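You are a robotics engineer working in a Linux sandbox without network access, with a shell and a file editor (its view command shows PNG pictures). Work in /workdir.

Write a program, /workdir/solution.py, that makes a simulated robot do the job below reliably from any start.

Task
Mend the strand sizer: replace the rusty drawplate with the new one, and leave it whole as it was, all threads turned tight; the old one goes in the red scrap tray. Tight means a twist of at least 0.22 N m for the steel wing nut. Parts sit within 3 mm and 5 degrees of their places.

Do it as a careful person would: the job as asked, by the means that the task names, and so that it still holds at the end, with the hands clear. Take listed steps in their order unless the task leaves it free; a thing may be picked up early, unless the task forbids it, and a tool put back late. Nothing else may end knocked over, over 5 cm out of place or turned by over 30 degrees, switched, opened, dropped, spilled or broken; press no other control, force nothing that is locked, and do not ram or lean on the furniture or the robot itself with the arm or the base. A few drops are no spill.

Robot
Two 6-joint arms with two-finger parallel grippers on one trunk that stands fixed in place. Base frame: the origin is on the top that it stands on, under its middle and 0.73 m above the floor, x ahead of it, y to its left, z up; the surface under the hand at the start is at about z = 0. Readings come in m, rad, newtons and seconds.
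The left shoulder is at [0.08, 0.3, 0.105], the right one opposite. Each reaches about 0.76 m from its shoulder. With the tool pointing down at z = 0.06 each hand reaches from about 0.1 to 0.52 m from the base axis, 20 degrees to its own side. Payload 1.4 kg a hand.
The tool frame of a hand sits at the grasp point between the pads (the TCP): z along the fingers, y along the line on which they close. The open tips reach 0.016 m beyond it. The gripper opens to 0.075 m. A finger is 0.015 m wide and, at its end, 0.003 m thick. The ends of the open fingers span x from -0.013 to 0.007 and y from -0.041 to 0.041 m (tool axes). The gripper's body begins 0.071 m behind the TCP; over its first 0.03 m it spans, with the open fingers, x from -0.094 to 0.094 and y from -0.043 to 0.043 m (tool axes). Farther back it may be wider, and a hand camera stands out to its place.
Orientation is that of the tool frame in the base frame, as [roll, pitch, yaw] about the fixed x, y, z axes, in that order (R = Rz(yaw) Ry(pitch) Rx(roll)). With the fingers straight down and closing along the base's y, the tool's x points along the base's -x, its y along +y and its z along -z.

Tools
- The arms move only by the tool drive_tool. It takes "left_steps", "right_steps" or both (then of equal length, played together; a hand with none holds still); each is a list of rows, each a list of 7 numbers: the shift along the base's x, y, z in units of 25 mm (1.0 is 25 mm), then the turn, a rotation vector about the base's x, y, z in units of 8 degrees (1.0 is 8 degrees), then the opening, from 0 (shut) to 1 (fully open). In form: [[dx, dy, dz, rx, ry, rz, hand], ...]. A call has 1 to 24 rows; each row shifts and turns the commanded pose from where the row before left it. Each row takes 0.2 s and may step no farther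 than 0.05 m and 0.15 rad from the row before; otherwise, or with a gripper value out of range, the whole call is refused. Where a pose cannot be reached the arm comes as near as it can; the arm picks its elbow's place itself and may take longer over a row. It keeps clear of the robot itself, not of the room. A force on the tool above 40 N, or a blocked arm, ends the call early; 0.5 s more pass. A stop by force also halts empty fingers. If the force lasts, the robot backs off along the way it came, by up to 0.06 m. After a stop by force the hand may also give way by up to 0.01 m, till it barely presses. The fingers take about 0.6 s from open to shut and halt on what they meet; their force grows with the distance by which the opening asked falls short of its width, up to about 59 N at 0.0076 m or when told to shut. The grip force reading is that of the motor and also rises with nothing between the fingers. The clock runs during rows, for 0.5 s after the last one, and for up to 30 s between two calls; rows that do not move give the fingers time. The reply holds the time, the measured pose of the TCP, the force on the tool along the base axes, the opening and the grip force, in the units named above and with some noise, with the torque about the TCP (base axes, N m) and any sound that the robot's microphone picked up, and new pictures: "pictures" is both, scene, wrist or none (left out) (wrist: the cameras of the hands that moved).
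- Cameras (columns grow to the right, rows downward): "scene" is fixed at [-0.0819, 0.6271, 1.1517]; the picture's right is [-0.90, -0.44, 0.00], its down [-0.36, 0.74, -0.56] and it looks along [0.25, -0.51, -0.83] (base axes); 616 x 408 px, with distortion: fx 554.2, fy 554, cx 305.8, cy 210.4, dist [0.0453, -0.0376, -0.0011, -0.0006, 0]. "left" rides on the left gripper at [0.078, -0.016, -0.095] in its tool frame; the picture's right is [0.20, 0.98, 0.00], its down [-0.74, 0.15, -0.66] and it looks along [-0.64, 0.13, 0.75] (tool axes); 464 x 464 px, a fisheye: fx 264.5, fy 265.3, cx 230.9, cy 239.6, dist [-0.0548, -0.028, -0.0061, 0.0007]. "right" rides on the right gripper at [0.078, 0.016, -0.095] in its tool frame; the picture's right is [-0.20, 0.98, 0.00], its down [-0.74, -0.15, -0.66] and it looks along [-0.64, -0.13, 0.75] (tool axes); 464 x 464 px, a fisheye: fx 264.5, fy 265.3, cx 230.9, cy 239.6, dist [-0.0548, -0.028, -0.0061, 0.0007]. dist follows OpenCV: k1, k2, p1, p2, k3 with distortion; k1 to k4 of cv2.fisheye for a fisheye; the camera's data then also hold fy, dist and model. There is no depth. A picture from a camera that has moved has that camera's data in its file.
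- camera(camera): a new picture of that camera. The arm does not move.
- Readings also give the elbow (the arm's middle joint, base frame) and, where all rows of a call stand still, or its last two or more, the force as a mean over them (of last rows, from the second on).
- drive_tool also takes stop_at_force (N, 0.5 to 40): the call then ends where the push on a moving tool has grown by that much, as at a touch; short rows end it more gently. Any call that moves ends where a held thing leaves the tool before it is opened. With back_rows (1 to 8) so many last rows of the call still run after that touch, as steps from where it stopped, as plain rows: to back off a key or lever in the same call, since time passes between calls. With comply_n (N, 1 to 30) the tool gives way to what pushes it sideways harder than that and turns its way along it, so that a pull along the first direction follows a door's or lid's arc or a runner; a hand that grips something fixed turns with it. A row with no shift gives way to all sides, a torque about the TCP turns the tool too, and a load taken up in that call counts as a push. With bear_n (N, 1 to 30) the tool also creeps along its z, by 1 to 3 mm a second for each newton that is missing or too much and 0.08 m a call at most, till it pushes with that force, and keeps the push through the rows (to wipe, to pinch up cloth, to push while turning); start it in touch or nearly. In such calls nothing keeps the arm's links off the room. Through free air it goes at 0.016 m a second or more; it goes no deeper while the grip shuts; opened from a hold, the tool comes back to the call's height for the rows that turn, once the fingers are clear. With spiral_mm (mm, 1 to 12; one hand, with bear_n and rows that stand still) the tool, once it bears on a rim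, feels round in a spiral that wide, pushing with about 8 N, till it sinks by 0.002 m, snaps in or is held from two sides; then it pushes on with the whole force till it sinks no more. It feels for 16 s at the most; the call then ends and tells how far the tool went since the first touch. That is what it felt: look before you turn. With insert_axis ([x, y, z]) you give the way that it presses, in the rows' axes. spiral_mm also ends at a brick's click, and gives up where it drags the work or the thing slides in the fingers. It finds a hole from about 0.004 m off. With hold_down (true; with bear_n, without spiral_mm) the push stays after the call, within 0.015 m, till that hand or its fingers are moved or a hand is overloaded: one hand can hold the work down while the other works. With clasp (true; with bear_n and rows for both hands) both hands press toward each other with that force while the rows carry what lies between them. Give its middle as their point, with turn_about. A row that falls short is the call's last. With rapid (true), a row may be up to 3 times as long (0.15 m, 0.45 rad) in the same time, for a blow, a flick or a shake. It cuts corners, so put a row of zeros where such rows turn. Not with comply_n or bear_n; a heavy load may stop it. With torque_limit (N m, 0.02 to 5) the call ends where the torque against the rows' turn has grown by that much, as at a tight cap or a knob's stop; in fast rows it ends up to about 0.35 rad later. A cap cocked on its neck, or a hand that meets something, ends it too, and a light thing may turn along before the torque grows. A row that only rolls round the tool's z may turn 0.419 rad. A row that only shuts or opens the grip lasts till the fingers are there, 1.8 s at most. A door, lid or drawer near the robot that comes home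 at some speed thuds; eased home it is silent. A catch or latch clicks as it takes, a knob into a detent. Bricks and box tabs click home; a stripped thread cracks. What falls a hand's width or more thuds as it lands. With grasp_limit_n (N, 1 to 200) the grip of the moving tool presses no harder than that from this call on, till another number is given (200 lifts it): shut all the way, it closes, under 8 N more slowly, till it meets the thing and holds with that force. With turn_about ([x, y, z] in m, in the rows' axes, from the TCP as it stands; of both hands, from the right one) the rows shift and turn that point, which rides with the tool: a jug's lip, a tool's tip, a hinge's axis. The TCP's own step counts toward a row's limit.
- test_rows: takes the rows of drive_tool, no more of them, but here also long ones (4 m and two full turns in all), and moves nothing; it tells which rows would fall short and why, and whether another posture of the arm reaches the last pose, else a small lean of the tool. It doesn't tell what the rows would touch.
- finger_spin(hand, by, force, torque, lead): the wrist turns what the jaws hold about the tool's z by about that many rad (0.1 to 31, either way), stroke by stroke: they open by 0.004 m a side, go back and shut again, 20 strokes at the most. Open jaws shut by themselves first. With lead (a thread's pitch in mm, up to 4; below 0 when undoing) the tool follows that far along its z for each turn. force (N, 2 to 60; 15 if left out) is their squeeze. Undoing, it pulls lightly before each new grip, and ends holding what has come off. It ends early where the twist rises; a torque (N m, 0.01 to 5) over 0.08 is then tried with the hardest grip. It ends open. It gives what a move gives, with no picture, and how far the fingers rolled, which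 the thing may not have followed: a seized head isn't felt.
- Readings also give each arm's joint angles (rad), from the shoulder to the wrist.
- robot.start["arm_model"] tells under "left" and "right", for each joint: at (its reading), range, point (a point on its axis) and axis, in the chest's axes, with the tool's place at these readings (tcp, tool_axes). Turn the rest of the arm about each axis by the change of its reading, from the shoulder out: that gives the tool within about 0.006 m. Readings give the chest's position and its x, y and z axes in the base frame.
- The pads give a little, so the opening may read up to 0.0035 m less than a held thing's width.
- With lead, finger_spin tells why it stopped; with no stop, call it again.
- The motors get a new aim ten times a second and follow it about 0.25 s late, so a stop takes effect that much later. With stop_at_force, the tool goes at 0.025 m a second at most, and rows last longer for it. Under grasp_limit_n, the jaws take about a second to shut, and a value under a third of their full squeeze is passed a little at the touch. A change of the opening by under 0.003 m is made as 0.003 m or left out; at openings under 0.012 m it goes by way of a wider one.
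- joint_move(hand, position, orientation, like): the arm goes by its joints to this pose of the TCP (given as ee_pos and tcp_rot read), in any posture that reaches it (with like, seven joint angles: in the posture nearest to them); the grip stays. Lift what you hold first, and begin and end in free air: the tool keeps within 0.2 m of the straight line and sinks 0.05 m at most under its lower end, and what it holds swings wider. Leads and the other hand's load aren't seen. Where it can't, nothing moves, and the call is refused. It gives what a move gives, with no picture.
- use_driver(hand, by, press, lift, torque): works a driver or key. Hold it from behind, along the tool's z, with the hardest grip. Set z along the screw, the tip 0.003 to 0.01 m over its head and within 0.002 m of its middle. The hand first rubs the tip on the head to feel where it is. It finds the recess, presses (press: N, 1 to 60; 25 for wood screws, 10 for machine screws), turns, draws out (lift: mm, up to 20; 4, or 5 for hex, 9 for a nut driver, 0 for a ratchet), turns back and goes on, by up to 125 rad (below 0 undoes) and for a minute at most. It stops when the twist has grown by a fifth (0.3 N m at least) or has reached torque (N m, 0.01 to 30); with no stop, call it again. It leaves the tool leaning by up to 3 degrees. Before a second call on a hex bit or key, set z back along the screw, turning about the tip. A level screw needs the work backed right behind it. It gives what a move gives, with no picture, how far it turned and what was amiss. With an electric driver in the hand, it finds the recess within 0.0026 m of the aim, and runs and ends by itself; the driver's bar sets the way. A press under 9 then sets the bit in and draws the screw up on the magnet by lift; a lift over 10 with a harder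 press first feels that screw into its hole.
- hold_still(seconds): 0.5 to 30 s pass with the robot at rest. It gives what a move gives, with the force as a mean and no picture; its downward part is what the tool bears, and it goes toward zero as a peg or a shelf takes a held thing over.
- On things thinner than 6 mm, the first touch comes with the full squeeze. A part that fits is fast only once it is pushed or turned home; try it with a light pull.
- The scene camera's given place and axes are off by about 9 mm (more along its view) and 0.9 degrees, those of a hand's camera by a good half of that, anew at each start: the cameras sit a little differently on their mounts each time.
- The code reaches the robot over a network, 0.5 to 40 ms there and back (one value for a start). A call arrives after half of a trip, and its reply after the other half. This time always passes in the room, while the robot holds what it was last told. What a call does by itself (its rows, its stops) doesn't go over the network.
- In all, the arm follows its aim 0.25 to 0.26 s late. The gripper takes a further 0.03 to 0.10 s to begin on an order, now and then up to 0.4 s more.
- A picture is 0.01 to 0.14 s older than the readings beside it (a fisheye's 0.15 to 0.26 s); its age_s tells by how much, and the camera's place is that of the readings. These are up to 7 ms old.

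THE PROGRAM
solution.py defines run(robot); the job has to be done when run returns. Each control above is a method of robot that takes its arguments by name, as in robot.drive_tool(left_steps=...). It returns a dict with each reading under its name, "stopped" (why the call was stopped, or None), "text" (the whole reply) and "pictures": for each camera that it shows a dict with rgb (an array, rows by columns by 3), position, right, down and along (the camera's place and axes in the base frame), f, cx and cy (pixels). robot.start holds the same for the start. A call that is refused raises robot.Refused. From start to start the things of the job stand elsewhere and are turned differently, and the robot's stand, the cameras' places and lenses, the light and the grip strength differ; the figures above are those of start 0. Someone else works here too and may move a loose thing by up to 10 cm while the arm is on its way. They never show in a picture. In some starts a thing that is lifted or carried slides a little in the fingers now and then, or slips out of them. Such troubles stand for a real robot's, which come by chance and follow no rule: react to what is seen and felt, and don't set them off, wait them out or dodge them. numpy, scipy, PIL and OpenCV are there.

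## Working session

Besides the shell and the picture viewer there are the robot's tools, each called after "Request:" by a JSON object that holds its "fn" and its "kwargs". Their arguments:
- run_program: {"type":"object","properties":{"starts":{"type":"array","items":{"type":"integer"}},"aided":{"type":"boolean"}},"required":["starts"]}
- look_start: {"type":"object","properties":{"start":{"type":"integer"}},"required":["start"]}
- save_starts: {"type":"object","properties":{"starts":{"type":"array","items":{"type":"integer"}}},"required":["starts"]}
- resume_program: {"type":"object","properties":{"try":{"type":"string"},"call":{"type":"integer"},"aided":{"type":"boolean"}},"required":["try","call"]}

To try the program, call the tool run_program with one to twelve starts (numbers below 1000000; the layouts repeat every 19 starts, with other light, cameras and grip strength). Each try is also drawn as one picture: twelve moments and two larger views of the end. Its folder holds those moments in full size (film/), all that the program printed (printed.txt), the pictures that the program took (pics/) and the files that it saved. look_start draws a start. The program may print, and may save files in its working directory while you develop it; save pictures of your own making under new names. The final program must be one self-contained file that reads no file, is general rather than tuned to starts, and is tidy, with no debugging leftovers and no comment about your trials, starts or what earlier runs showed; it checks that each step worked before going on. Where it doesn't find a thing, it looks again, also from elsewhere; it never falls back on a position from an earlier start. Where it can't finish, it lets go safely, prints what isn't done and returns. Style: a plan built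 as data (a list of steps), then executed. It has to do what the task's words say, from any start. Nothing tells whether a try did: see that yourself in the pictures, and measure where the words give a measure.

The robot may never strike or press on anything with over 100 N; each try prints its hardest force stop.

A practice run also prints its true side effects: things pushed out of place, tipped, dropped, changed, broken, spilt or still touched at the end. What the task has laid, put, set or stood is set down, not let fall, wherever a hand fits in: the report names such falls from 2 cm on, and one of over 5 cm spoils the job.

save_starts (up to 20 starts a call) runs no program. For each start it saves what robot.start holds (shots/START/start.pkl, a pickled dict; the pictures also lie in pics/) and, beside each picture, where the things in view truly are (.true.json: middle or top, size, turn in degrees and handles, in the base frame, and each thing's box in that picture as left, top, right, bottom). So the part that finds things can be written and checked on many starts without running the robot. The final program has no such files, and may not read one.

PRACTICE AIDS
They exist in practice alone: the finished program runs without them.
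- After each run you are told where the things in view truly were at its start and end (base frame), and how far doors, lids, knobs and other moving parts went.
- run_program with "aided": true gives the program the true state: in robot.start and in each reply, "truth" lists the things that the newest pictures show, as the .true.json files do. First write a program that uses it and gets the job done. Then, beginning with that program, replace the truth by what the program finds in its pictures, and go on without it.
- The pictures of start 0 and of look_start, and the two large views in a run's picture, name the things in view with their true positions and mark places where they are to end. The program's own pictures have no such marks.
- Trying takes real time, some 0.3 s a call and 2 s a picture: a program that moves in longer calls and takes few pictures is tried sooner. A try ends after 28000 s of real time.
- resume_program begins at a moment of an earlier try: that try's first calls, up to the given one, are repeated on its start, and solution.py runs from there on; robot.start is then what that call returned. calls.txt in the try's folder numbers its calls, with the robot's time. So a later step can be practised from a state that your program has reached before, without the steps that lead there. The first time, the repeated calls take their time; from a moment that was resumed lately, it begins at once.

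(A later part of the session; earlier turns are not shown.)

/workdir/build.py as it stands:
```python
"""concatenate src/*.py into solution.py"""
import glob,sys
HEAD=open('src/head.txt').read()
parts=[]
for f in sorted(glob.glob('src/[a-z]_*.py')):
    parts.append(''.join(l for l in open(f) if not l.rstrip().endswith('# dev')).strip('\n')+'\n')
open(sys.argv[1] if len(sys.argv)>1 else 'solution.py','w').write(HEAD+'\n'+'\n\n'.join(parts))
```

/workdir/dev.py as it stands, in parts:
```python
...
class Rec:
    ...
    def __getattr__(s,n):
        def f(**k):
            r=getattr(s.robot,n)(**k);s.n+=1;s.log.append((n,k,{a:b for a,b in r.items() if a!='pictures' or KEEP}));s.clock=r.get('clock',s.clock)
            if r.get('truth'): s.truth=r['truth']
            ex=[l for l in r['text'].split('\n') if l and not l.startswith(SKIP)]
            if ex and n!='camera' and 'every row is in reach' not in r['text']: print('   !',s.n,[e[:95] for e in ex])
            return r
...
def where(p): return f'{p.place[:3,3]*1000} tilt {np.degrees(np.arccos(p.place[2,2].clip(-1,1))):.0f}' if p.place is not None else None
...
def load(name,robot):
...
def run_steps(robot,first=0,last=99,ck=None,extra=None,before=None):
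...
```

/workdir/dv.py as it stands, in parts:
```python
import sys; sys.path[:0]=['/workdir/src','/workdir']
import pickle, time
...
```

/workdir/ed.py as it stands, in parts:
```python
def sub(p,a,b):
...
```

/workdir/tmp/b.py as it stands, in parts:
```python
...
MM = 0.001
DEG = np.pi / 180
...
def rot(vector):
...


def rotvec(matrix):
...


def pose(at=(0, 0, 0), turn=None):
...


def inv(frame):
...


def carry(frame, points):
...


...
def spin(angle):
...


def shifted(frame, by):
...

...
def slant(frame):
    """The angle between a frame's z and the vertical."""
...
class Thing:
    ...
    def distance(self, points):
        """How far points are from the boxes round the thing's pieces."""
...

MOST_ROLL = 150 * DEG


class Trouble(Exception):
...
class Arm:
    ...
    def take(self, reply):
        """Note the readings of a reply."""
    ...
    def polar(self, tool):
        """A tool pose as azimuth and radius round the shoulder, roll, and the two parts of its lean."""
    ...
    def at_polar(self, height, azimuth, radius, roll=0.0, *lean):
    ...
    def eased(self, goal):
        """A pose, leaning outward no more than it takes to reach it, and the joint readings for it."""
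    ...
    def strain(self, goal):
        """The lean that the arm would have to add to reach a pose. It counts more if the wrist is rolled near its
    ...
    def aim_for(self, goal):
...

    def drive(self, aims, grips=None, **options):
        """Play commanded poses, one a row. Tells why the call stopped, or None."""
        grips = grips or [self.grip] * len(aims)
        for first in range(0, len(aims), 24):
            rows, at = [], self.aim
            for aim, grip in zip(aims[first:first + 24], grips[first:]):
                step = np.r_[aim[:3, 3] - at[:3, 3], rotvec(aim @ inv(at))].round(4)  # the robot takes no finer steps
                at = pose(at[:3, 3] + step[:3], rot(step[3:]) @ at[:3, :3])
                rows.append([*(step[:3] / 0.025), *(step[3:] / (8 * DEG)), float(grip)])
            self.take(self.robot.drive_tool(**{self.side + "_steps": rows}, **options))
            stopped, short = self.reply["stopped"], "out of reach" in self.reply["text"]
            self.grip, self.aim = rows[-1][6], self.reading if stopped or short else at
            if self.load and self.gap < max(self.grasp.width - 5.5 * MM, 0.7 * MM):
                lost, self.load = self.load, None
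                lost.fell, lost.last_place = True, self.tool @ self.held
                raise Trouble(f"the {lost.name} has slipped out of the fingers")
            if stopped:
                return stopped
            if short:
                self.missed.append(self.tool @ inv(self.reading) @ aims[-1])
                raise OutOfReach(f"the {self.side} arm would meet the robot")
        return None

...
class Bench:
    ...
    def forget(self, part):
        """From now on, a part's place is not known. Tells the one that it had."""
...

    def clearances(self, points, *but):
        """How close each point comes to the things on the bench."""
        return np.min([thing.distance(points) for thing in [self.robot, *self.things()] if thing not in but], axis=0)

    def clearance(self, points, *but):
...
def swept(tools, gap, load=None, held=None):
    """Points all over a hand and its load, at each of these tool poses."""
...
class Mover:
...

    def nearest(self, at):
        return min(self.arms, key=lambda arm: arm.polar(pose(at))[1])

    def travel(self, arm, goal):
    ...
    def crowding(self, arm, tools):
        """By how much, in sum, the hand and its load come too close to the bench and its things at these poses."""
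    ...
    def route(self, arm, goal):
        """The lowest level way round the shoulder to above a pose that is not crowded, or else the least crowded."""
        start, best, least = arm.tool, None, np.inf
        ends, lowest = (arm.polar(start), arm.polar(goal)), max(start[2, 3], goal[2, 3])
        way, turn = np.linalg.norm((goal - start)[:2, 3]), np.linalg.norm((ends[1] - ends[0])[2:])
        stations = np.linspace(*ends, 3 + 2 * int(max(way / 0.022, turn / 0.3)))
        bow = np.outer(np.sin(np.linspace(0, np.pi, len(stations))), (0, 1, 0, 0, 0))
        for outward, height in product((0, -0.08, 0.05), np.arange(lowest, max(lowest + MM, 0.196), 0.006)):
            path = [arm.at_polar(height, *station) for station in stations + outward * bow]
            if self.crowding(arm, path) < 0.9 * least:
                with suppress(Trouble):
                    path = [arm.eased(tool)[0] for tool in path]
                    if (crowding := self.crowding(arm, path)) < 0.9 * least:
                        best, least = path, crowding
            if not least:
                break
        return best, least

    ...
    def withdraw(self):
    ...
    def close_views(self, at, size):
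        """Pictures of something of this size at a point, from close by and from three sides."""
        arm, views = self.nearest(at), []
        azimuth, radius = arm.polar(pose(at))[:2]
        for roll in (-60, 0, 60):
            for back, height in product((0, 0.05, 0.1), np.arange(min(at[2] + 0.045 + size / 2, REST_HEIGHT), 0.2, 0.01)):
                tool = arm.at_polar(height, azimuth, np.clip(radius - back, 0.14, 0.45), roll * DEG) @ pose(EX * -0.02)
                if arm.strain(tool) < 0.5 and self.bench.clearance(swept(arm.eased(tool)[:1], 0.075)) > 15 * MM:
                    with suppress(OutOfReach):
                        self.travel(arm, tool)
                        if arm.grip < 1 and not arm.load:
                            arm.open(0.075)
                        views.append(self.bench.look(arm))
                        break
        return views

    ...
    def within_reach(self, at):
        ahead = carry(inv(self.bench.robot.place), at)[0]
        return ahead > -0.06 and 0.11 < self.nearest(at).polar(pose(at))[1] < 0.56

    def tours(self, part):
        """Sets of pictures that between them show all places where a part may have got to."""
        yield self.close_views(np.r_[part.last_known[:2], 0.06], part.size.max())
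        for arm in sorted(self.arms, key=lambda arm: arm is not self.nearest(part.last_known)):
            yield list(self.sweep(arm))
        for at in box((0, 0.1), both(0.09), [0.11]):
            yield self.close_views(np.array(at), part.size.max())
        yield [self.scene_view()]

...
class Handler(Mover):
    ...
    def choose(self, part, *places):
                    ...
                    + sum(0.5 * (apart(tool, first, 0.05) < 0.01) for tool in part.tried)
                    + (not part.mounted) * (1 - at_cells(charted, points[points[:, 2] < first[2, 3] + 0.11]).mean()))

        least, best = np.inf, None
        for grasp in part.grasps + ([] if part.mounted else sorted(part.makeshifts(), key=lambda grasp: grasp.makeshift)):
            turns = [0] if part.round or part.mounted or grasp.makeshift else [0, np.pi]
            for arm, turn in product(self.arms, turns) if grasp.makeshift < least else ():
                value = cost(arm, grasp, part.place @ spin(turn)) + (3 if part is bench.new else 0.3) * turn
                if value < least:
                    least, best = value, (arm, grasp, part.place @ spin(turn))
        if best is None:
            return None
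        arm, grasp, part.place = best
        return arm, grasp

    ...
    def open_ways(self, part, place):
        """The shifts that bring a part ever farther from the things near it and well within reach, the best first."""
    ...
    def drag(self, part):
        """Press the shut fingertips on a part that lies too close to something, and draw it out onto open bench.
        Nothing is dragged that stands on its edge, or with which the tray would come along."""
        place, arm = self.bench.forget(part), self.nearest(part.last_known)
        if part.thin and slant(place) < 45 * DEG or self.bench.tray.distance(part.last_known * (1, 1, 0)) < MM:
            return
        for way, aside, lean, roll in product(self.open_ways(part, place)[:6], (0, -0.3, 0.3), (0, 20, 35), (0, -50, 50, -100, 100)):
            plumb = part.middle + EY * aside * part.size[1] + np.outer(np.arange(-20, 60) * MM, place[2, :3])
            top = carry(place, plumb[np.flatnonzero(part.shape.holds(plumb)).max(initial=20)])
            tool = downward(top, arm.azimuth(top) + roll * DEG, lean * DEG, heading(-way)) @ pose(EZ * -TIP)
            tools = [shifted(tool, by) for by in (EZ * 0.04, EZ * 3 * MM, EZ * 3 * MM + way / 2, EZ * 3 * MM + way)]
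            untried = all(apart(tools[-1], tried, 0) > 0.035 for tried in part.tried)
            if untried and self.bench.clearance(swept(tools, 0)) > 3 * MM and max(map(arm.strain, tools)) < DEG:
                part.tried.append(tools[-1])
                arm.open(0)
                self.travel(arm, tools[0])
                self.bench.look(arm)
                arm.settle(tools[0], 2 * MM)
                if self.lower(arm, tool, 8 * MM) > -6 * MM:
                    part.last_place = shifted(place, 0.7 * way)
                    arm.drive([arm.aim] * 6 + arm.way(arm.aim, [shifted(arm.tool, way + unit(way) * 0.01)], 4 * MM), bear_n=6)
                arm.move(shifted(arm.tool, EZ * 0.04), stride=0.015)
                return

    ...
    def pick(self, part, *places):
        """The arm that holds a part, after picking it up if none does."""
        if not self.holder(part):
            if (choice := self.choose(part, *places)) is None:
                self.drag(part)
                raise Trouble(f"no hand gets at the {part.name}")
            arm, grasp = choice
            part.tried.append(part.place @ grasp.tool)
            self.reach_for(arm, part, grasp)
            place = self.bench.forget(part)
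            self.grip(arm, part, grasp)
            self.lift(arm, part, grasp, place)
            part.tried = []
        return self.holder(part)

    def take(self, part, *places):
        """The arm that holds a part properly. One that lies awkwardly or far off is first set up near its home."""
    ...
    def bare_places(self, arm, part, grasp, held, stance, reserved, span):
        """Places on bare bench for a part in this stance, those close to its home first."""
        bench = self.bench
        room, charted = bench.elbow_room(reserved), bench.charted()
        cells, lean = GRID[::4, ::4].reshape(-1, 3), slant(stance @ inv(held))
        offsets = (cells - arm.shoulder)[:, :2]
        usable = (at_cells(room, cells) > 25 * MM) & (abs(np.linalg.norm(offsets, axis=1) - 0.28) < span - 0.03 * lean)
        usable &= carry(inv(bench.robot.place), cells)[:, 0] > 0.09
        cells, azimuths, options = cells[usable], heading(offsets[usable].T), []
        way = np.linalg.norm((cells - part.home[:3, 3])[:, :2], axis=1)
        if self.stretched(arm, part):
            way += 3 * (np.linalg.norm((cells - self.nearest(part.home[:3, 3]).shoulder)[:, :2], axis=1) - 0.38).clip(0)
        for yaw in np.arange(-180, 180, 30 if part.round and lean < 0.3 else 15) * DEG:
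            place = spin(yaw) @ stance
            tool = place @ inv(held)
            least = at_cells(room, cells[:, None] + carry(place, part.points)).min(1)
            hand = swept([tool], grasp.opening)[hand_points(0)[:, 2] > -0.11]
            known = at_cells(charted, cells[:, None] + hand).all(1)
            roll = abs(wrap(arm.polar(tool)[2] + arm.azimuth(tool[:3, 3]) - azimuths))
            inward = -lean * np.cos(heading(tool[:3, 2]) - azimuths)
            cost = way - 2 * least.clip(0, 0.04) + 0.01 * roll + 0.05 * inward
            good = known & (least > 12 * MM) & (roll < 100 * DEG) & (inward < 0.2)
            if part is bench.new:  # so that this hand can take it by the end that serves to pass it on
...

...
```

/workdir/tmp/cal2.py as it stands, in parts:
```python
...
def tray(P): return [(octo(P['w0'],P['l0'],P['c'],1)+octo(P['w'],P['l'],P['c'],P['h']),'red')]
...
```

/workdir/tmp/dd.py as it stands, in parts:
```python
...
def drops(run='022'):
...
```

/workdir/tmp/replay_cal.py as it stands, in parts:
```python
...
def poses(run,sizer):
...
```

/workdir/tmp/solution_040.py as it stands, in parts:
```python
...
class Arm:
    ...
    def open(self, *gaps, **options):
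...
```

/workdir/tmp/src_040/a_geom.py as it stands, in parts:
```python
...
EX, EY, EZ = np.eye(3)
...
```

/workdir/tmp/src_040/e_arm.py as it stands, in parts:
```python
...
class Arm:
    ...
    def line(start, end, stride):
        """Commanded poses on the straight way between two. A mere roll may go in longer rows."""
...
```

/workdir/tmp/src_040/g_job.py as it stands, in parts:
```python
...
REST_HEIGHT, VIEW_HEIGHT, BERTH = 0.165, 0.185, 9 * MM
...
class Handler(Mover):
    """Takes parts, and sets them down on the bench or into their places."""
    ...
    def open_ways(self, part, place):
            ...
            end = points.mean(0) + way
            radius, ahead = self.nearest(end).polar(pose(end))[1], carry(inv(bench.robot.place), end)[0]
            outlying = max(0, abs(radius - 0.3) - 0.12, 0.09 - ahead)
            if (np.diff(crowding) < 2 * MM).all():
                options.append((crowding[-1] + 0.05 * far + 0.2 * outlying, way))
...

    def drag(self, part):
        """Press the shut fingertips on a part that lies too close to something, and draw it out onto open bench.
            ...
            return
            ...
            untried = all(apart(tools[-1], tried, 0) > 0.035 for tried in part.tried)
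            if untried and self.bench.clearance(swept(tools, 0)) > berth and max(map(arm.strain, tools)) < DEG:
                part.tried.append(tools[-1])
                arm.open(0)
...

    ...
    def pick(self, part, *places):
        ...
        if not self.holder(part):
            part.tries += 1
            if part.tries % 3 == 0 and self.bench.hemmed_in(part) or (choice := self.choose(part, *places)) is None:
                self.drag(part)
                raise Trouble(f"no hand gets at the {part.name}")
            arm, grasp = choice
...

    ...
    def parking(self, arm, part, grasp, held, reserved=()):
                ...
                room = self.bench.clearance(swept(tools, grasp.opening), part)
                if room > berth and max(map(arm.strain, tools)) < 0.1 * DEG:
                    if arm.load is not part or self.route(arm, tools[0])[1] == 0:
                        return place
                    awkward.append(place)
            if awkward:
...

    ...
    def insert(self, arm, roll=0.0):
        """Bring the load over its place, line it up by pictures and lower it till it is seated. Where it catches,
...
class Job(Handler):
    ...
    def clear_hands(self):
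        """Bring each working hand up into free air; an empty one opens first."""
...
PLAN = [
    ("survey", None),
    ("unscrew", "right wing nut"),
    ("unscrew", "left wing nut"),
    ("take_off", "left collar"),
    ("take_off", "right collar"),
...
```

Request:
{"fn": "run_program", "kwargs": {"starts": [2,3], "aided": true}}

```text
start 2: the program ran to its end; ended at 74 s after 1422 calls; force stops 0; side effects: none; picture: runs/042_start2/film.png
truly, at the start (base frame, m): new drawplate middle [0.28, -0.19, 0.034], turned -90.0 degrees; green clamp bar middle [0.28, 0.06, 0.088], turned -90.0 degrees; brass collar middle [0.28, 0.134, 0.103], turned -90.0 degrees; brass collar middle [0.28, -0.014, 0.103], turned -90.0 degrees; steel wing nut middle [0.28, 0.134, 0.122], turned -90.0 degrees; steel wing nut middle [0.28, -0.014, 0.122], turned -90.0 degrees; rusty drawplate middle [0.28, 0.06, 0.052], turned -90.0 degrees; sizer scrap top [0.3, 0.32, 0.004], turned -90.0 degrees; red scrap tray middle [0.3, 0.32, 0.015], turned -90.0 degrees; leaflet middle [0.592, -0.07, 0.133], turned -71.0 degrees
truly, at the end (base frame, m): new drawplate middle [0.28, -0.19, 0.034], turned -90.0 degrees; green clamp bar middle [0.28, 0.06, 0.088], turned -90.0 degrees; brass collar middle [0.28, 0.134, 0.103], turned -90.0 degrees; brass collar middle [0.28, -0.014, 0.103], turned -90.0 degrees; steel wing nut middle [0.28, 0.134, 0.122], turned -90.0 degrees; steel wing nut middle [0.28, -0.014, 0.122], turned -90.0 degrees; rusty drawplate middle [0.28, 0.06, 0.052], turned -90.0 degrees; sizer scrap top [0.3, 0.32, 0.004], turned -90.0 degrees; red scrap tray middle [0.3, 0.32, 0.015], turned -90.0 degrees; leaflet middle [0.592, -0.07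, 0.133], turned -71.0 degrees
1422 420.10719299316406 ['stopped', 'text', 'every row is in reach', 'truth', 'pictures']
[ 0.15 -0.08  0.11] every row is in reach
[ 0.12 -0.09  0.11] every row is in reach
[0.13 0.15 0.11] every row is in reach
[0.09 0.02 0.11] every row is in reach
[0.06 0.13 0.06] every row is in reach
[0.1  0.02 0.11] every row is in reach
[0.17 0.05 0.02] every row is in reach
[0.08 0.02 0.02] left hand would fall short: row 3 (row 3: the arm would meet the robot's body; short by 0.054 m and 0.192 rad; no clear posture reaches the last pose from here)

start 3: the program ran to its end; ended at 37 s after 1500 calls; force stops 0; side effects: none; picture: runs/042_start3/film.png
truly, at the start (base frame, m): new drawplate middle [0.23, -0.29, 0.034], turned -90.0 degrees; green clamp bar middle [0.23, -0.04, 0.088], turned -90.0 degrees; brass collar middle [0.23, 0.034, 0.103], turned -90.0 degrees; brass collar middle [0.23, -0.114, 0.103], turned -90.0 degrees; steel wing nut middle [0.23, 0.034, 0.122], turned -90.0 degrees; steel wing nut middle [0.23, -0.114, 0.122], turned -90.0 degrees; rusty drawplate middle [0.23, -0.04, 0.052], turned -90.0 degrees; sizer scrap top [0.25, 0.22, 0.004], turned -90.0 degrees; red scrap tray middle [0.25, 0.22, 0.015], turned -90.0 degrees; leaflet middle [0.49, -0.01, 0.133], turned -89.0 degrees; narrow key stave middle [0.335, 0.72, 0.073], turned 180.0 degrees
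truly, at the end (base frame, m): new drawplate middle [0.23, -0.29, 0.034], turned -90.0 degrees; green clamp bar middle [0.23, -0.04, 0.088], turned -90.0 degrees; brass collar middle [0.23, 0.034, 0.103], turned -90.0 degrees; brass collar middle [0.23, -0.114, 0.103], turned -90.0 degrees; steel wing nut middle [0.23, 0.034, 0.122], turned -90.0 degrees; steel wing nut middle [0.23, -0.114, 0.122], turned -90.0 degrees; rusty drawplate middle [0.23, -0.04, 0.052], turned -90.0 degrees; sizer scrap top [0.25, 0.22, 0.004], turned -90.0 degrees; red scrap tray middle [0.25, 0.22, 0.015], turned -90.0 degrees; leaflet middle [0.49, -0.01, 0.133], turned -89.0 degrees; narrow key stave middle [0.335, 0.72, 0.073], turned 180.0 degrees
1500 375.2281196117401 ['stopped', 'text', 'right hand would fall short', 'truth', 'pictures']
[ 0.1  -0.01  0.02] right hand would fall short: row 3 (row 3: the arm would meet the robot's body; short by 0.051 m and 0.175 rad; no clear posture reaches the last pose from here; it does with the tool turned by [-0.122, 0.506, 0.0] rad about the base axes)
[ 0.09 -0.02  0.06] every row is in reach
[0.18 0.05 0.02] every row is in reach
[ 0.03 -0.15  0.11] every row is in reach
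[ 0.16 -0.06  0.02] every row is in reach
[ 0.15 -0.12  0.06] every row is in reach
[0.11 0.09 0.02] every row is in reach
[ 0.07 -0.03  0.06] right hand would fall short: row 3 (row 3: the arm would meet the robot's body; short by 0.033 m and 0.122 rad; no clear posture reaches the last pose from here; it does with the tool turned by [-0.244, 0.454, 0.0] rad about the base axes)
```

```bash
cd /workdir && cp tmp/solution_040.py solution.py && export OMP_NUM_THREADS=1 OPENBLAS_NUM_THREADS=1 && cat > tmp/qprobe.py <<'EOF'
import sys; sys.path.insert(0,'/workdir')
from dv import *
from g_job import *
import re, collections
D=pickle.load(open('runs/042_start2/probe.pkl','rb'))+pickle.load(open('runs/042_start3/probe.pkl','rb'))
c=collections.Counter(re.sub(r'[-\d.]+','#',re.sub(r'; it does.*','',d['text'][10:]))+'|'+','.join(re.findall(r'short: (row \d|rows [\d, ]+)',d['text'])) for d in D)
for k,v in c.most_common(): print(v,k)
ok=np.array(['every row' in d['text'] for d in D])
T=np.array([d['tool'] for d in D])
import matplotlib; matplotlib.use('Agg'); import matplotlib.pyplot as plt
fig,ax=plt.subplots(2,3,figsize=(15,12))
for j,z in enumerate((.02,.06,.11)):
    for i,up in enumerate((True,False)):
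        m=(abs(T[:,2,3]-z)<1e-3)&((T[:,2,2]<-.999)==up)
        sg=np.array([1 if d['side']=='left' else -1 for d in D])
        a=ax[i,j];a.quiver(T[m,0,3],(T[:,1,3]*sg)[m],T[m,0,0],(T[:,1,0]*sg)[m],color=np.where(ok[m],'g','r'),scale=25,width=.004);a.set_aspect(1);a.set_title(f'z {z} upright {up}');a.grid()
plt.tight_layout();plt.savefig('tmp/probe.png',dpi=75)
EOF
timeout 200 python3 tmp/qprobe.py
```

```text
2152 is in reach|
240  would fall short: row # (row #: the arm would meet the robot's body; short by # m and # rad; no clear posture reaches the last pose from here|row 3
221 would fall short: row # (row #: the arm would meet the robot's body; short by # m and # rad; no clear posture reaches the last pose from here|row 3
138  would fall short: row # (row #: the arm would meet the robot's body; short by # m and # rad; no clear posture reaches the last pose from here)|row 3
125 would fall short: row # (row #: the arm would meet the robot's body; short by # m and # rad; no clear posture reaches the last pose from here)|row 3
22 would fall short: row # (row #: the arm would meet the robot's body; short by # m and # rad; another posture of the arm reaches the last pose)|row 3
21  would fall short: row # (row #: the arm would meet the robot's body; short by # m and # rad; another posture of the arm reaches the last pose)|row 3
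1 would fall short: row # (row #: the arm would meet the other arm; short by # m and # rad; no clear posture reaches the last pose from here|row 3
1  would fall short: row # (row #: joint # at its end (# is at the shoulder); short by # m and # rad; no clear posture reaches the last pose from here|row 3
1  would fall short: row # (row #: joint # at its end (# is at the shoulder); short by # m and # rad; another posture of the arm reaches the last pose)|row 3Traceback (most recent call last):
  File "/workdir/tmp/qprobe.py", line 10, in <module>
    import matplotlib; matplotlib.use('Agg'); import matplotlib.pyplot as plt
    ^^^^^^^^^^^^^^^^^
ModuleNotFoundError: No module named 'matplotlib'
```

```bash
cd /workdir && export OMP_NUM_THREADS=1 OPENBLAS_NUM_THREADS=1 && python3 - <<'EOF'
s=open('tmp/qprobe.py').read()
s=s[:s.index('import matplotlib')]+'''
sg=np.array([1 if d['side']=='left' else -1 for d in D])
ims=[]
for up in (True,False):
    row=[]
    for z in (.02,.06,.11):
        im=np.full((620,440,3),255,np.uint8);P=lambda x,y:(int(20+x*2000),int(330-y*2000))
        for g in np.arange(0,.21,.02): cv2.line(im,P(g,-.14),P(g,.16),(225,)*3)
        for g in np.arange(-.14,.161,.02): cv2.line(im,P(0,g),P(.2,g),(225,)*3)
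        cv2.circle(im,P(0,0),52,(0,0,0))
        m=(abs(T[:,2,3]-z)<1e-3)&((T[:,2,2]<-.999)==up)
        for t,o,s in zip(T[m],ok[m],sg[m]):
            c=(0,150,0) if o else (0,0,255);x,y=t[0,3],t[1,3]*s
            cv2.circle(im,P(x,y),3,c,-1);cv2.line(im,P(x,y),P(x+.008*t[0,0],y+.008*t[1,0]*s),c,1,cv2.LINE_AA)
        cv2.putText(im,f'z {z} up {up}',(200,15),0,.5,(0,0,0));row.append(im)
    ims.append(np.hstack(row))
cv2.imwrite('tmp/probe.png',np.vstack(ims))
'''
open('tmp/qprobe.py','w').write(s)
EOF
timeout 200 python3 tmp/qprobe.py >/dev/null
```

```text
(no output)
```

View /workdir/tmp/probe.png

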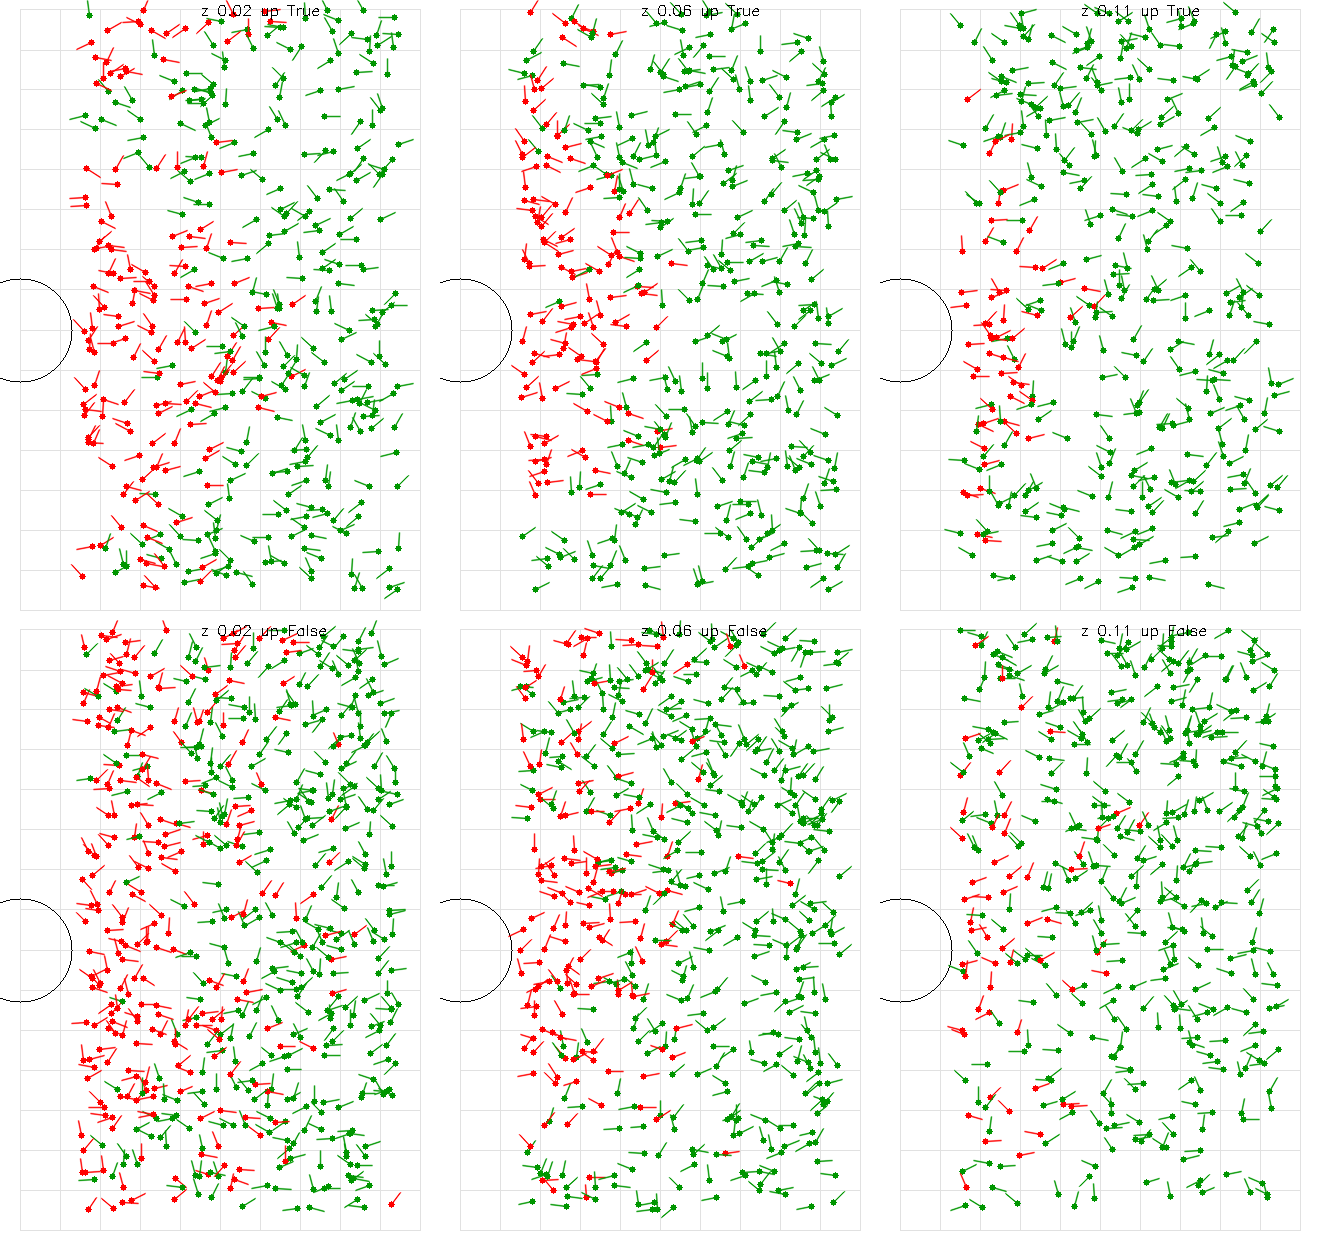

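```bash
cd /workdir && export OMP_NUM_THREADS=1 OPENBLAS_NUM_THREADS=1 && cat > tmp/qfit.py <<'EOF'
import sys; sys.path.insert(0,'/workdir')
from dv import *
from g_job import *
from scipy.optimize import minimize
D=pickle.load(open('runs/042_start2/probe.pkl','rb'))+pickle.load(open('runs/042_start3/probe.pkl','rb'))
D=[d for d in D if 'every row' in d['text'] or "robot's body" in d['text']]
ok=np.array(['every row' in d['text'] for d in D]);T=np.array([d['tool'] for d in D]);sg=np.array([1 if d['side']=='left' else -1 for d in D])
def seg(p,a,b):
    ab=b-a;t=(((p-a)@ab)/(ab@ab)).clip(0,1);return np.linalg.norm(p-a-t[...,None]*ab,axis=-1)
def dist(v,n):
    S=v[:4*n].reshape(n,4);b=v[4*n:]
    P=np.einsum('tij,nj->tni',T[:,:3,:3],S[:,:3])+T[:,None,:3,3]
    P[...,1]*=sg[:,None]
    d=[seg(P,np.array([b[0],0,0]),np.array([b[0],0,b[1]]))-b[2],
       seg(P,np.array([b[3],-.3,b[4]]),np.array([b[3],.3,b[4]]))-b[5],
       seg(P,np.array([b[6],b[7],0]),np.array([b[6],b[7],b[8]]))-b[9]]
    return (np.min(d,0)-S[:,3]).min(1),np.array(d)-S[:,3]
def loss(v,n,w):
    d=dist(v,n)[0];return np.logaddexp(0,-np.where(ok,1,-1)*d/w).mean()*w*100
rng=np.random.default_rng(0);best=None
for trial in range(6):
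    n=4
    v=np.r_[(np.array([[0,0,-.02,.02],[-.06,0,-.09,.04],[0,0,-.1,.04],[0,0,-.17,.04]])+rng.normal(0,.015,(n,4))).ravel(),0,.3,.03,0,.05,.02,.07,.3,.1,.05]
    for w in (.008,.003,.0015): v=minimize(loss,v,args=(n,w),method='L-BFGS-B',options=dict(maxiter=60)).x
    d,all_=dist(v,n);err=((d>0)!=ok).sum();print(trial,err,len(ok),loss(v,n,.0015),flush=True)
    print((v[:4*n].reshape(n,4)*1000).round().tolist(),(v[4*n:]*1000).round().tolist(),'\n',[(np.unravel_index(all_.transpose(1,0,2).reshape(len(ok),-1).argmin(1)[~ok],(3,n))[0]==k).sum() for k in range(3)],flush=True)
EOF
timeout 550 python3 tmp/qfit.py
```

```text
0 292 2919 0.06921384684210673
[[-13.0, 16.0, -37.0, 7.0], [-24.0, -1.0, -73.0, 84.0], [39.0, -2.0, -59.0, 47.0], [-48.0, -2.0, -198.0, 39.0]] [-41.0, 300.0, 35.0, 58.0, -36.0, 47.0, 49.0, 259.0, 63.0, 49.0] 
 [np.int64(511), np.int64(179), np.int64(77)]
1 288 2919 0.0674019348822232
[[6.0, 3.0, -14.0, 34.0], [-26.0, -1.0, -65.0, 86.0], [91.0, 5.0, -148.0, 7.0], [-9.0, 15.0, -190.0, 32.0]] [-39.0, 300.0, 33.0, 62.0, -23.0, 22.0, 50.0, 273.0, 67.0, 60.0] 
 [np.int64(513), np.int64(179), np.int64(75)]
2 292 2919 0.053969279544171536
[[2.0, -5.0, -6.0, 35.0], [-55.0, -37.0, -61.0, 48.0], [-29.0, 9.0, -84.0, 73.0], [89.0, 8.0, -130.0, 16.0]] [-19.0, 300.0, 17.0, 51.0, 46.0, -12.0, 69.0, 292.0, 103.0, 59.0] 
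 [np.int64(438), np.int64(284), np.int64(45)]
3 305 2919 0.06076177544981109
[[1.0, 0.0, 7.0, 10.0], [-34.0, -2.0, -91.0, 69.0], [67.0, 5.0, -67.0, 16.0], [-12.0, -13.0, -138.0, 27.0]] [-33.0, 300.0, 37.0, 55.0, 32.0, 13.0, 78.0, 282.0, 91.0, 61.0] 
 [np.int64(451), np.int64(280), np.int64(36)]
4 294 2919 0.07111684862635595
[[-15.0, -24.0, -24.0, 9.0], [-25.0, -1.0, -76.0, 92.0], [19.0, -6.0, -73.0, 24.0], [39.0, -2.0, -60.0, 54.0]] [-38.0, 300.0, 25.0, 57.0, -29.0, 35.0, 49.0, 260.0, 68.0, 39.0] 
 [np.int64(504), np.int64(186), np.int64(77)]
5 306 2919 0.06173049231823855
[[1.0, 1.0, -3.0, 30.0], [-35.0, -3.0, -92.0, 80.0], [63.0, 1.0, -70.0, 29.0], [-14.0, 21.0, -150.0, 25.0]] [-38.0, 300.0, 30.0, 56.0, 43.0, -8.0, 71.0, 282.0, 62.0, 61.0] 
 [np.int64(459), np.int64(265), np.int64(43)]
```

```bash
cd /workdir && cat ed.py && cat > tmp/e41.py <<'EOF'
import sys; sys.path.insert(0,'/workdir')
from ed import *
sub('e','''    def drive(self, aims, grips=None, **options):
        """Play commanded poses, one a row. Tells why the call stopped, or None."""
        grips = grips or [self.grip] * len(aims)
        for first in range(0, len(aims), 24):
            rows, at = [], self.aim
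            for aim, grip in zip(aims[first:first + 24], grips[first:]):
                step = np.r_[aim[:3, 3] - at[:3, 3], rotvec(aim @ inv(at))].round(4)  # the robot takes no finer steps
                at = pose(at[:3, 3] + step[:3], rot(step[3:]) @ at[:3, :3])
                rows.append([*(step[:3] / 0.025), *(step[3:] / (8 * DEG)), float(grip)])
            self.take(''','''    def rows(self, aims, grips):
        """The rows that lead on through these commanded poses, and the command at their end."""
        rows, at = [], self.aim
        for aim, grip in zip(aims, grips):
            step = np.r_[aim[:3, 3] - at[:3, 3], rotvec(aim @ inv(at))].round(4)  # the robot takes no finer steps
            at = pose(at[:3, 3] + step[:3], rot(step[3:]) @ at[:3, :3])
            rows.append([*(step[:3] / 0.025), *(step[3:] / (8 * DEG)), float(grip)])
        return rows, at

    def permitted(self, tools, gap, spare=5 * MM):
        """Whether the robot would let the hand go through these poses. Close to its body, it is asked."""
        if min(carry(inv(self.stand), tool[:3, 3])[0] for tool in tools) > NEAR_BODY:
            return True
        ends = [np.r_[tool[2, 3], self.polar(tool)] for tool in (self.tool, tools[0])]
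        way = [self.at_polar(*station) for station in np.linspace(*ends, 5)[1:-1]]
        way = [tool for tool in way if self.strain(tool) < np.inf] + tools[::1 + len(tools) // 20]
        aims = [self.aim_for(shifted(tool, -spare * self.stand[:3, 0])) for tool in way]
        rows = self.rows(aims, [gap / 0.075] * len(aims))[0]
        return "robot's body" not in self.robot.test_rows(**{self.side + "_steps": rows})["text"]

    def drive(self, aims, grips=None, **options):
        """Play commanded poses, one a row. Tells why the call stopped, or None."""
        grips = grips or [self.grip] * len(aims)
        for first in range(0, len(aims), 24):
            rows, at = self.rows(aims[first:first + 24], grips[first:])
            self.take(''')
sub('e','MOST_ROLL = 150 * DEG\n','MOST_ROLL = 150 * DEG\nNEAR_BODY = 0.17  # up to this far ahead of its middle, the robot may refuse a pose so as not to meet itself\n')
sub('g','''                    if (crowding := self.crowding(arm, path)) < 0.9 * least:
                        best, least = path, crowding
''','''                    crowding = self.crowding(arm, path) + 0.1 * (not arm.permitted(path, arm.grip * 0.075, 0))
                    if crowding < 0.9 * least:
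                        best, least = path, crowding
''')
sub('g','''                if arm.strain(tool) < 0.5 and self.bench.clearance(swept(arm.eased(tool)[:1], 0.075)) > 15 * MM:
''','''                if (arm.strain(tool) < 0.5 and self.bench.clearance(swept(arm.eased(tool)[:1], 0.075)) > 15 * MM
                        and arm.permitted([tool], 0.075)):
''')
sub('g','''                if value < least:
                    least, best''','''                if value < least and arm.permitted([part.place @ spin(turn) @ grasp.tool], grasp.opening):
                    least, best''')
sub('g','0.12, 0.09 - ahead)','0.12, 0.14 - ahead)')
sub('g','''        place, arm = self.bench.forget(part), self.nearest(part.last_known)
        if part.thin and slant(place) < 45 * DEG or self.bench.tray.distance(part.last_known * (1, 1, 0)) < MM:
            return
        ways, rolls = self.open_ways(part, place)[:6], (0, -50, 50, -100, 100)
        for berth, way, aside, lean, roll in product((12 * MM, 3 * MM), ways, (0, -0.3, 0.3), (0, 20, 35), rolls):
''','''        place = self.bench.forget(part)
        if part.thin and slant(place) < 45 * DEG or self.bench.tray.distance(part.last_known * (1, 1, 0)) < MM:
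            return
        for arm, berth, way, aside, lean, roll in product(
                self.by_nearness(part.last_known), (12 * MM, 3 * MM), self.open_ways(part, place)[:6],
                (0, -0.3, 0.3), (0, 20, 35), (0, -50, 50, -100, 100)):
''')
sub('g','''            if untried and self.bench.clearance(swept(tools, 0)) > berth and max(map(arm.strain, tools)) < DEG:
''','''            if (untried and self.bench.clearance(swept(tools, 0)) > berth and max(map(arm.strain, tools)) < DEG
                    and arm.permitted(tools, 0)):
''')
sub('g','''    def nearest(self, at):
        return min(self.arms, key=lambda arm: arm.polar(pose(at))[1])
''','''    def by_nearness(self, at):
        return sorted(self.arms, key=lambda arm: arm.polar(pose(at))[1])

    def nearest(self, at):
        return self.by_nearness(at)[0]
''')
sub('g','for arm in sorted(self.arms, key=lambda arm: arm is not self.nearest(part.last_known)):','for arm in self.by_nearness(part.last_known):')
sub('g','''            part.tries += 1
''','''            part.tries += 1
            if self.bench.ahead(part.place[:3, 3]) < NEAR_BODY:
                self.withdraw()  # so that neither arm is in the way when the robot is asked about the other
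''')
sub('g','''                if room > berth and max(map(arm.strain, tools)) < 0.1 * DEG:
                    if arm.load is not part or self.route(arm, tools[0])[1] == 0:
                        return place
''','''                if room > berth and max(map(arm.strain, tools)) < 0.1 * DEG:
                    if arm.load is not part or arm.permitted(tools, grasp.opening) and not self.route(arm, tools[0])[1]:
                        return place
''')
sub('g','''        ahead = carry(inv(self.bench.robot.place), at)[0]
        return ahead > -0.06 and''','''        return self.bench.ahead(at) > -0.06 and''')
sub('g','''            radius, ahead = self.nearest(end).polar(pose(end))[1], carry(inv(bench.robot.place), end)[0]
            outlying = max(0, abs(radius - 0.3) - 0.12, 0.14 - ahead)
''','''            outlying = max(0, abs(self.nearest(end).polar(pose(end))[1] - 0.3) - 0.12, 0.14 - bench.ahead(end))
''')
sub('g','usable &= carry(inv(bench.robot.place), cells)[:, 0] > 0.09','usable &= bench.ahead(cells) > 0.09')
sub('f','''    def clearances(self, points, *but):''','''    def ahead(self, points):
        """How far points lie ahead of the robot's middle."""
        return carry(inv(self.robot.place), points)[..., 0]

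    def clearances(self, points, *but):''')
EOF
python3 tmp/e41.py && python3 build.py tmp/b.py && awk 'length>120' tmp/b.py; python3 -m py_compile tmp/b.py
```

```text
def sub(p,a,b):
    p=p if '/' in p or p.endswith('.py') else {'a':'src/a_geom.py','b':'src/b_solids.py','c':'src/c_view.py','d':'src/d_things.py','e':'src/e_arm.py','f':'src/f_bench.py','g':'src/g_job.py'}[p]
    s=open(p).read();assert s.count(a)==1,(p,s.count(a),a);open(p,'w').write(s.replace(a,b))
def cut(p,a,b,new):
    """replace from marker a up to (not including) marker b"""
    p=p if '/' in p or p.endswith('.py') else {'a':'src/a_geom.py','b':'src/b_solids.py','c':'src/c_view.py','d':'src/d_things.py','e':'src/e_arm.py','f':'src/f_bench.py','g':'src/g_job.py'}[p]
    s=open(p).read();assert s.count(a)==1,(p,s.count(a),a);i=s.index(a);j=s.index(b,i+1) if b else len(s);open(p,'w').write(s[:i]+new+s[j:])
```

```bash
cd /workdir && python3 - <<'EOF'
import sys; sys.path.insert(0,'/workdir')
from ed import *
sub('g','self.crowding(arm, path) + 0.1 * (not arm.permitted(','self.crowding(arm, path) + BERTH * (not arm.permitted(')
EOF
cat > shove.py <<'EOF'
"""dev: park parts near the robot, shove them closer still, and let the plan cope"""
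import dev
from dev import *
OFF={8:5,9:4,10:3,11:2,12:1}
def hook(steps,seed):
    rng=np.random.default_rng(seed)
    def before(job,i):
        job.__dict__.pop('bare_places',None);b=job.bench
        if i in [OFF[k] for k in steps if k!=8]:
            def bare_places(arm,part,*a):
                ps=Handler.bare_places(job,arm,part,*a)
                return sorted(ps,key=lambda p:max(b.ahead(p[:3,3]),.11)) if part.round else ps
            job.bare_places=bare_places
        if i in steps:
            part=b.parts[PLAN[i][1]];old=part.place;pts=carry(old,part.points);back=-b.robot.place[:3,0];opts=[]
            for _ in range(300):
                way=rot(EZ*rng.uniform(-75,75)*DEG)@back*rng.uniform(.03,.1);way[2]=0
                x=b.ahead(old[:3,3]+way)
                if min(b.clearance(pts+way*t,part) for t in (.3,.6,1,1.15))>.004 and .055<x<.1: opts.append(way)
            if not opts: print('NO SHOVE',b.ahead(old[:3,3]));return
            job.open_ways=lambda part,place:opts[:6]
            try: job.withdraw();job.drag(part)
            except Trouble as t: print('SHOVE TROUBLE',t);job.clear_hands()
            del job.open_ways
            print('SHOVED',part.name,'from',b.ahead(old[:3,3]),'to about',b.ahead(part.last_place[:3,3]))
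            part.place,part.tried=old,[];job.withdraw()
    return before
EOF
cat > tmp/stub.py <<'EOF'
import sys,os; sys.path.insert(0,'/workdir'); sys.path.insert(0,'/workdir/tmp')
import dev, drops, shove
S={221:(8,10),223:(8,9),224:(8,11),225:(8,12),226:(8,10),220:(8,9),230:(8,11),227:(8,12)}
D={201:(7,10),207:(3,6)}
def run(robot):
    s=int(os.getcwd().split('start')[-1])
    dev.run_steps(robot,0,99,before=shove.hook(S[s],s) if s in S else drops.hook({k:'drop' for k in D.get(s,())},s))
EOF
python3 - <<'EOF'
s=open('/workdir/dev.py').read()
s=s.replace("if ex and n!='camera' and 'every row is in reach' not in r['text']: print(","if n=='test_rows': s.asked=getattr(s,'_a',0)\n            if ex and n!='camera' and 'every row is in reach' not in r['text']: print(") if False else s
open('/workdir/dev.py','w').write(s)
EOF
cp tmp/stub.py solution.py && python3 -c "
import sys; sys.path.insert(0,'/workdir'); import shove"
```

```text
(no output)
```

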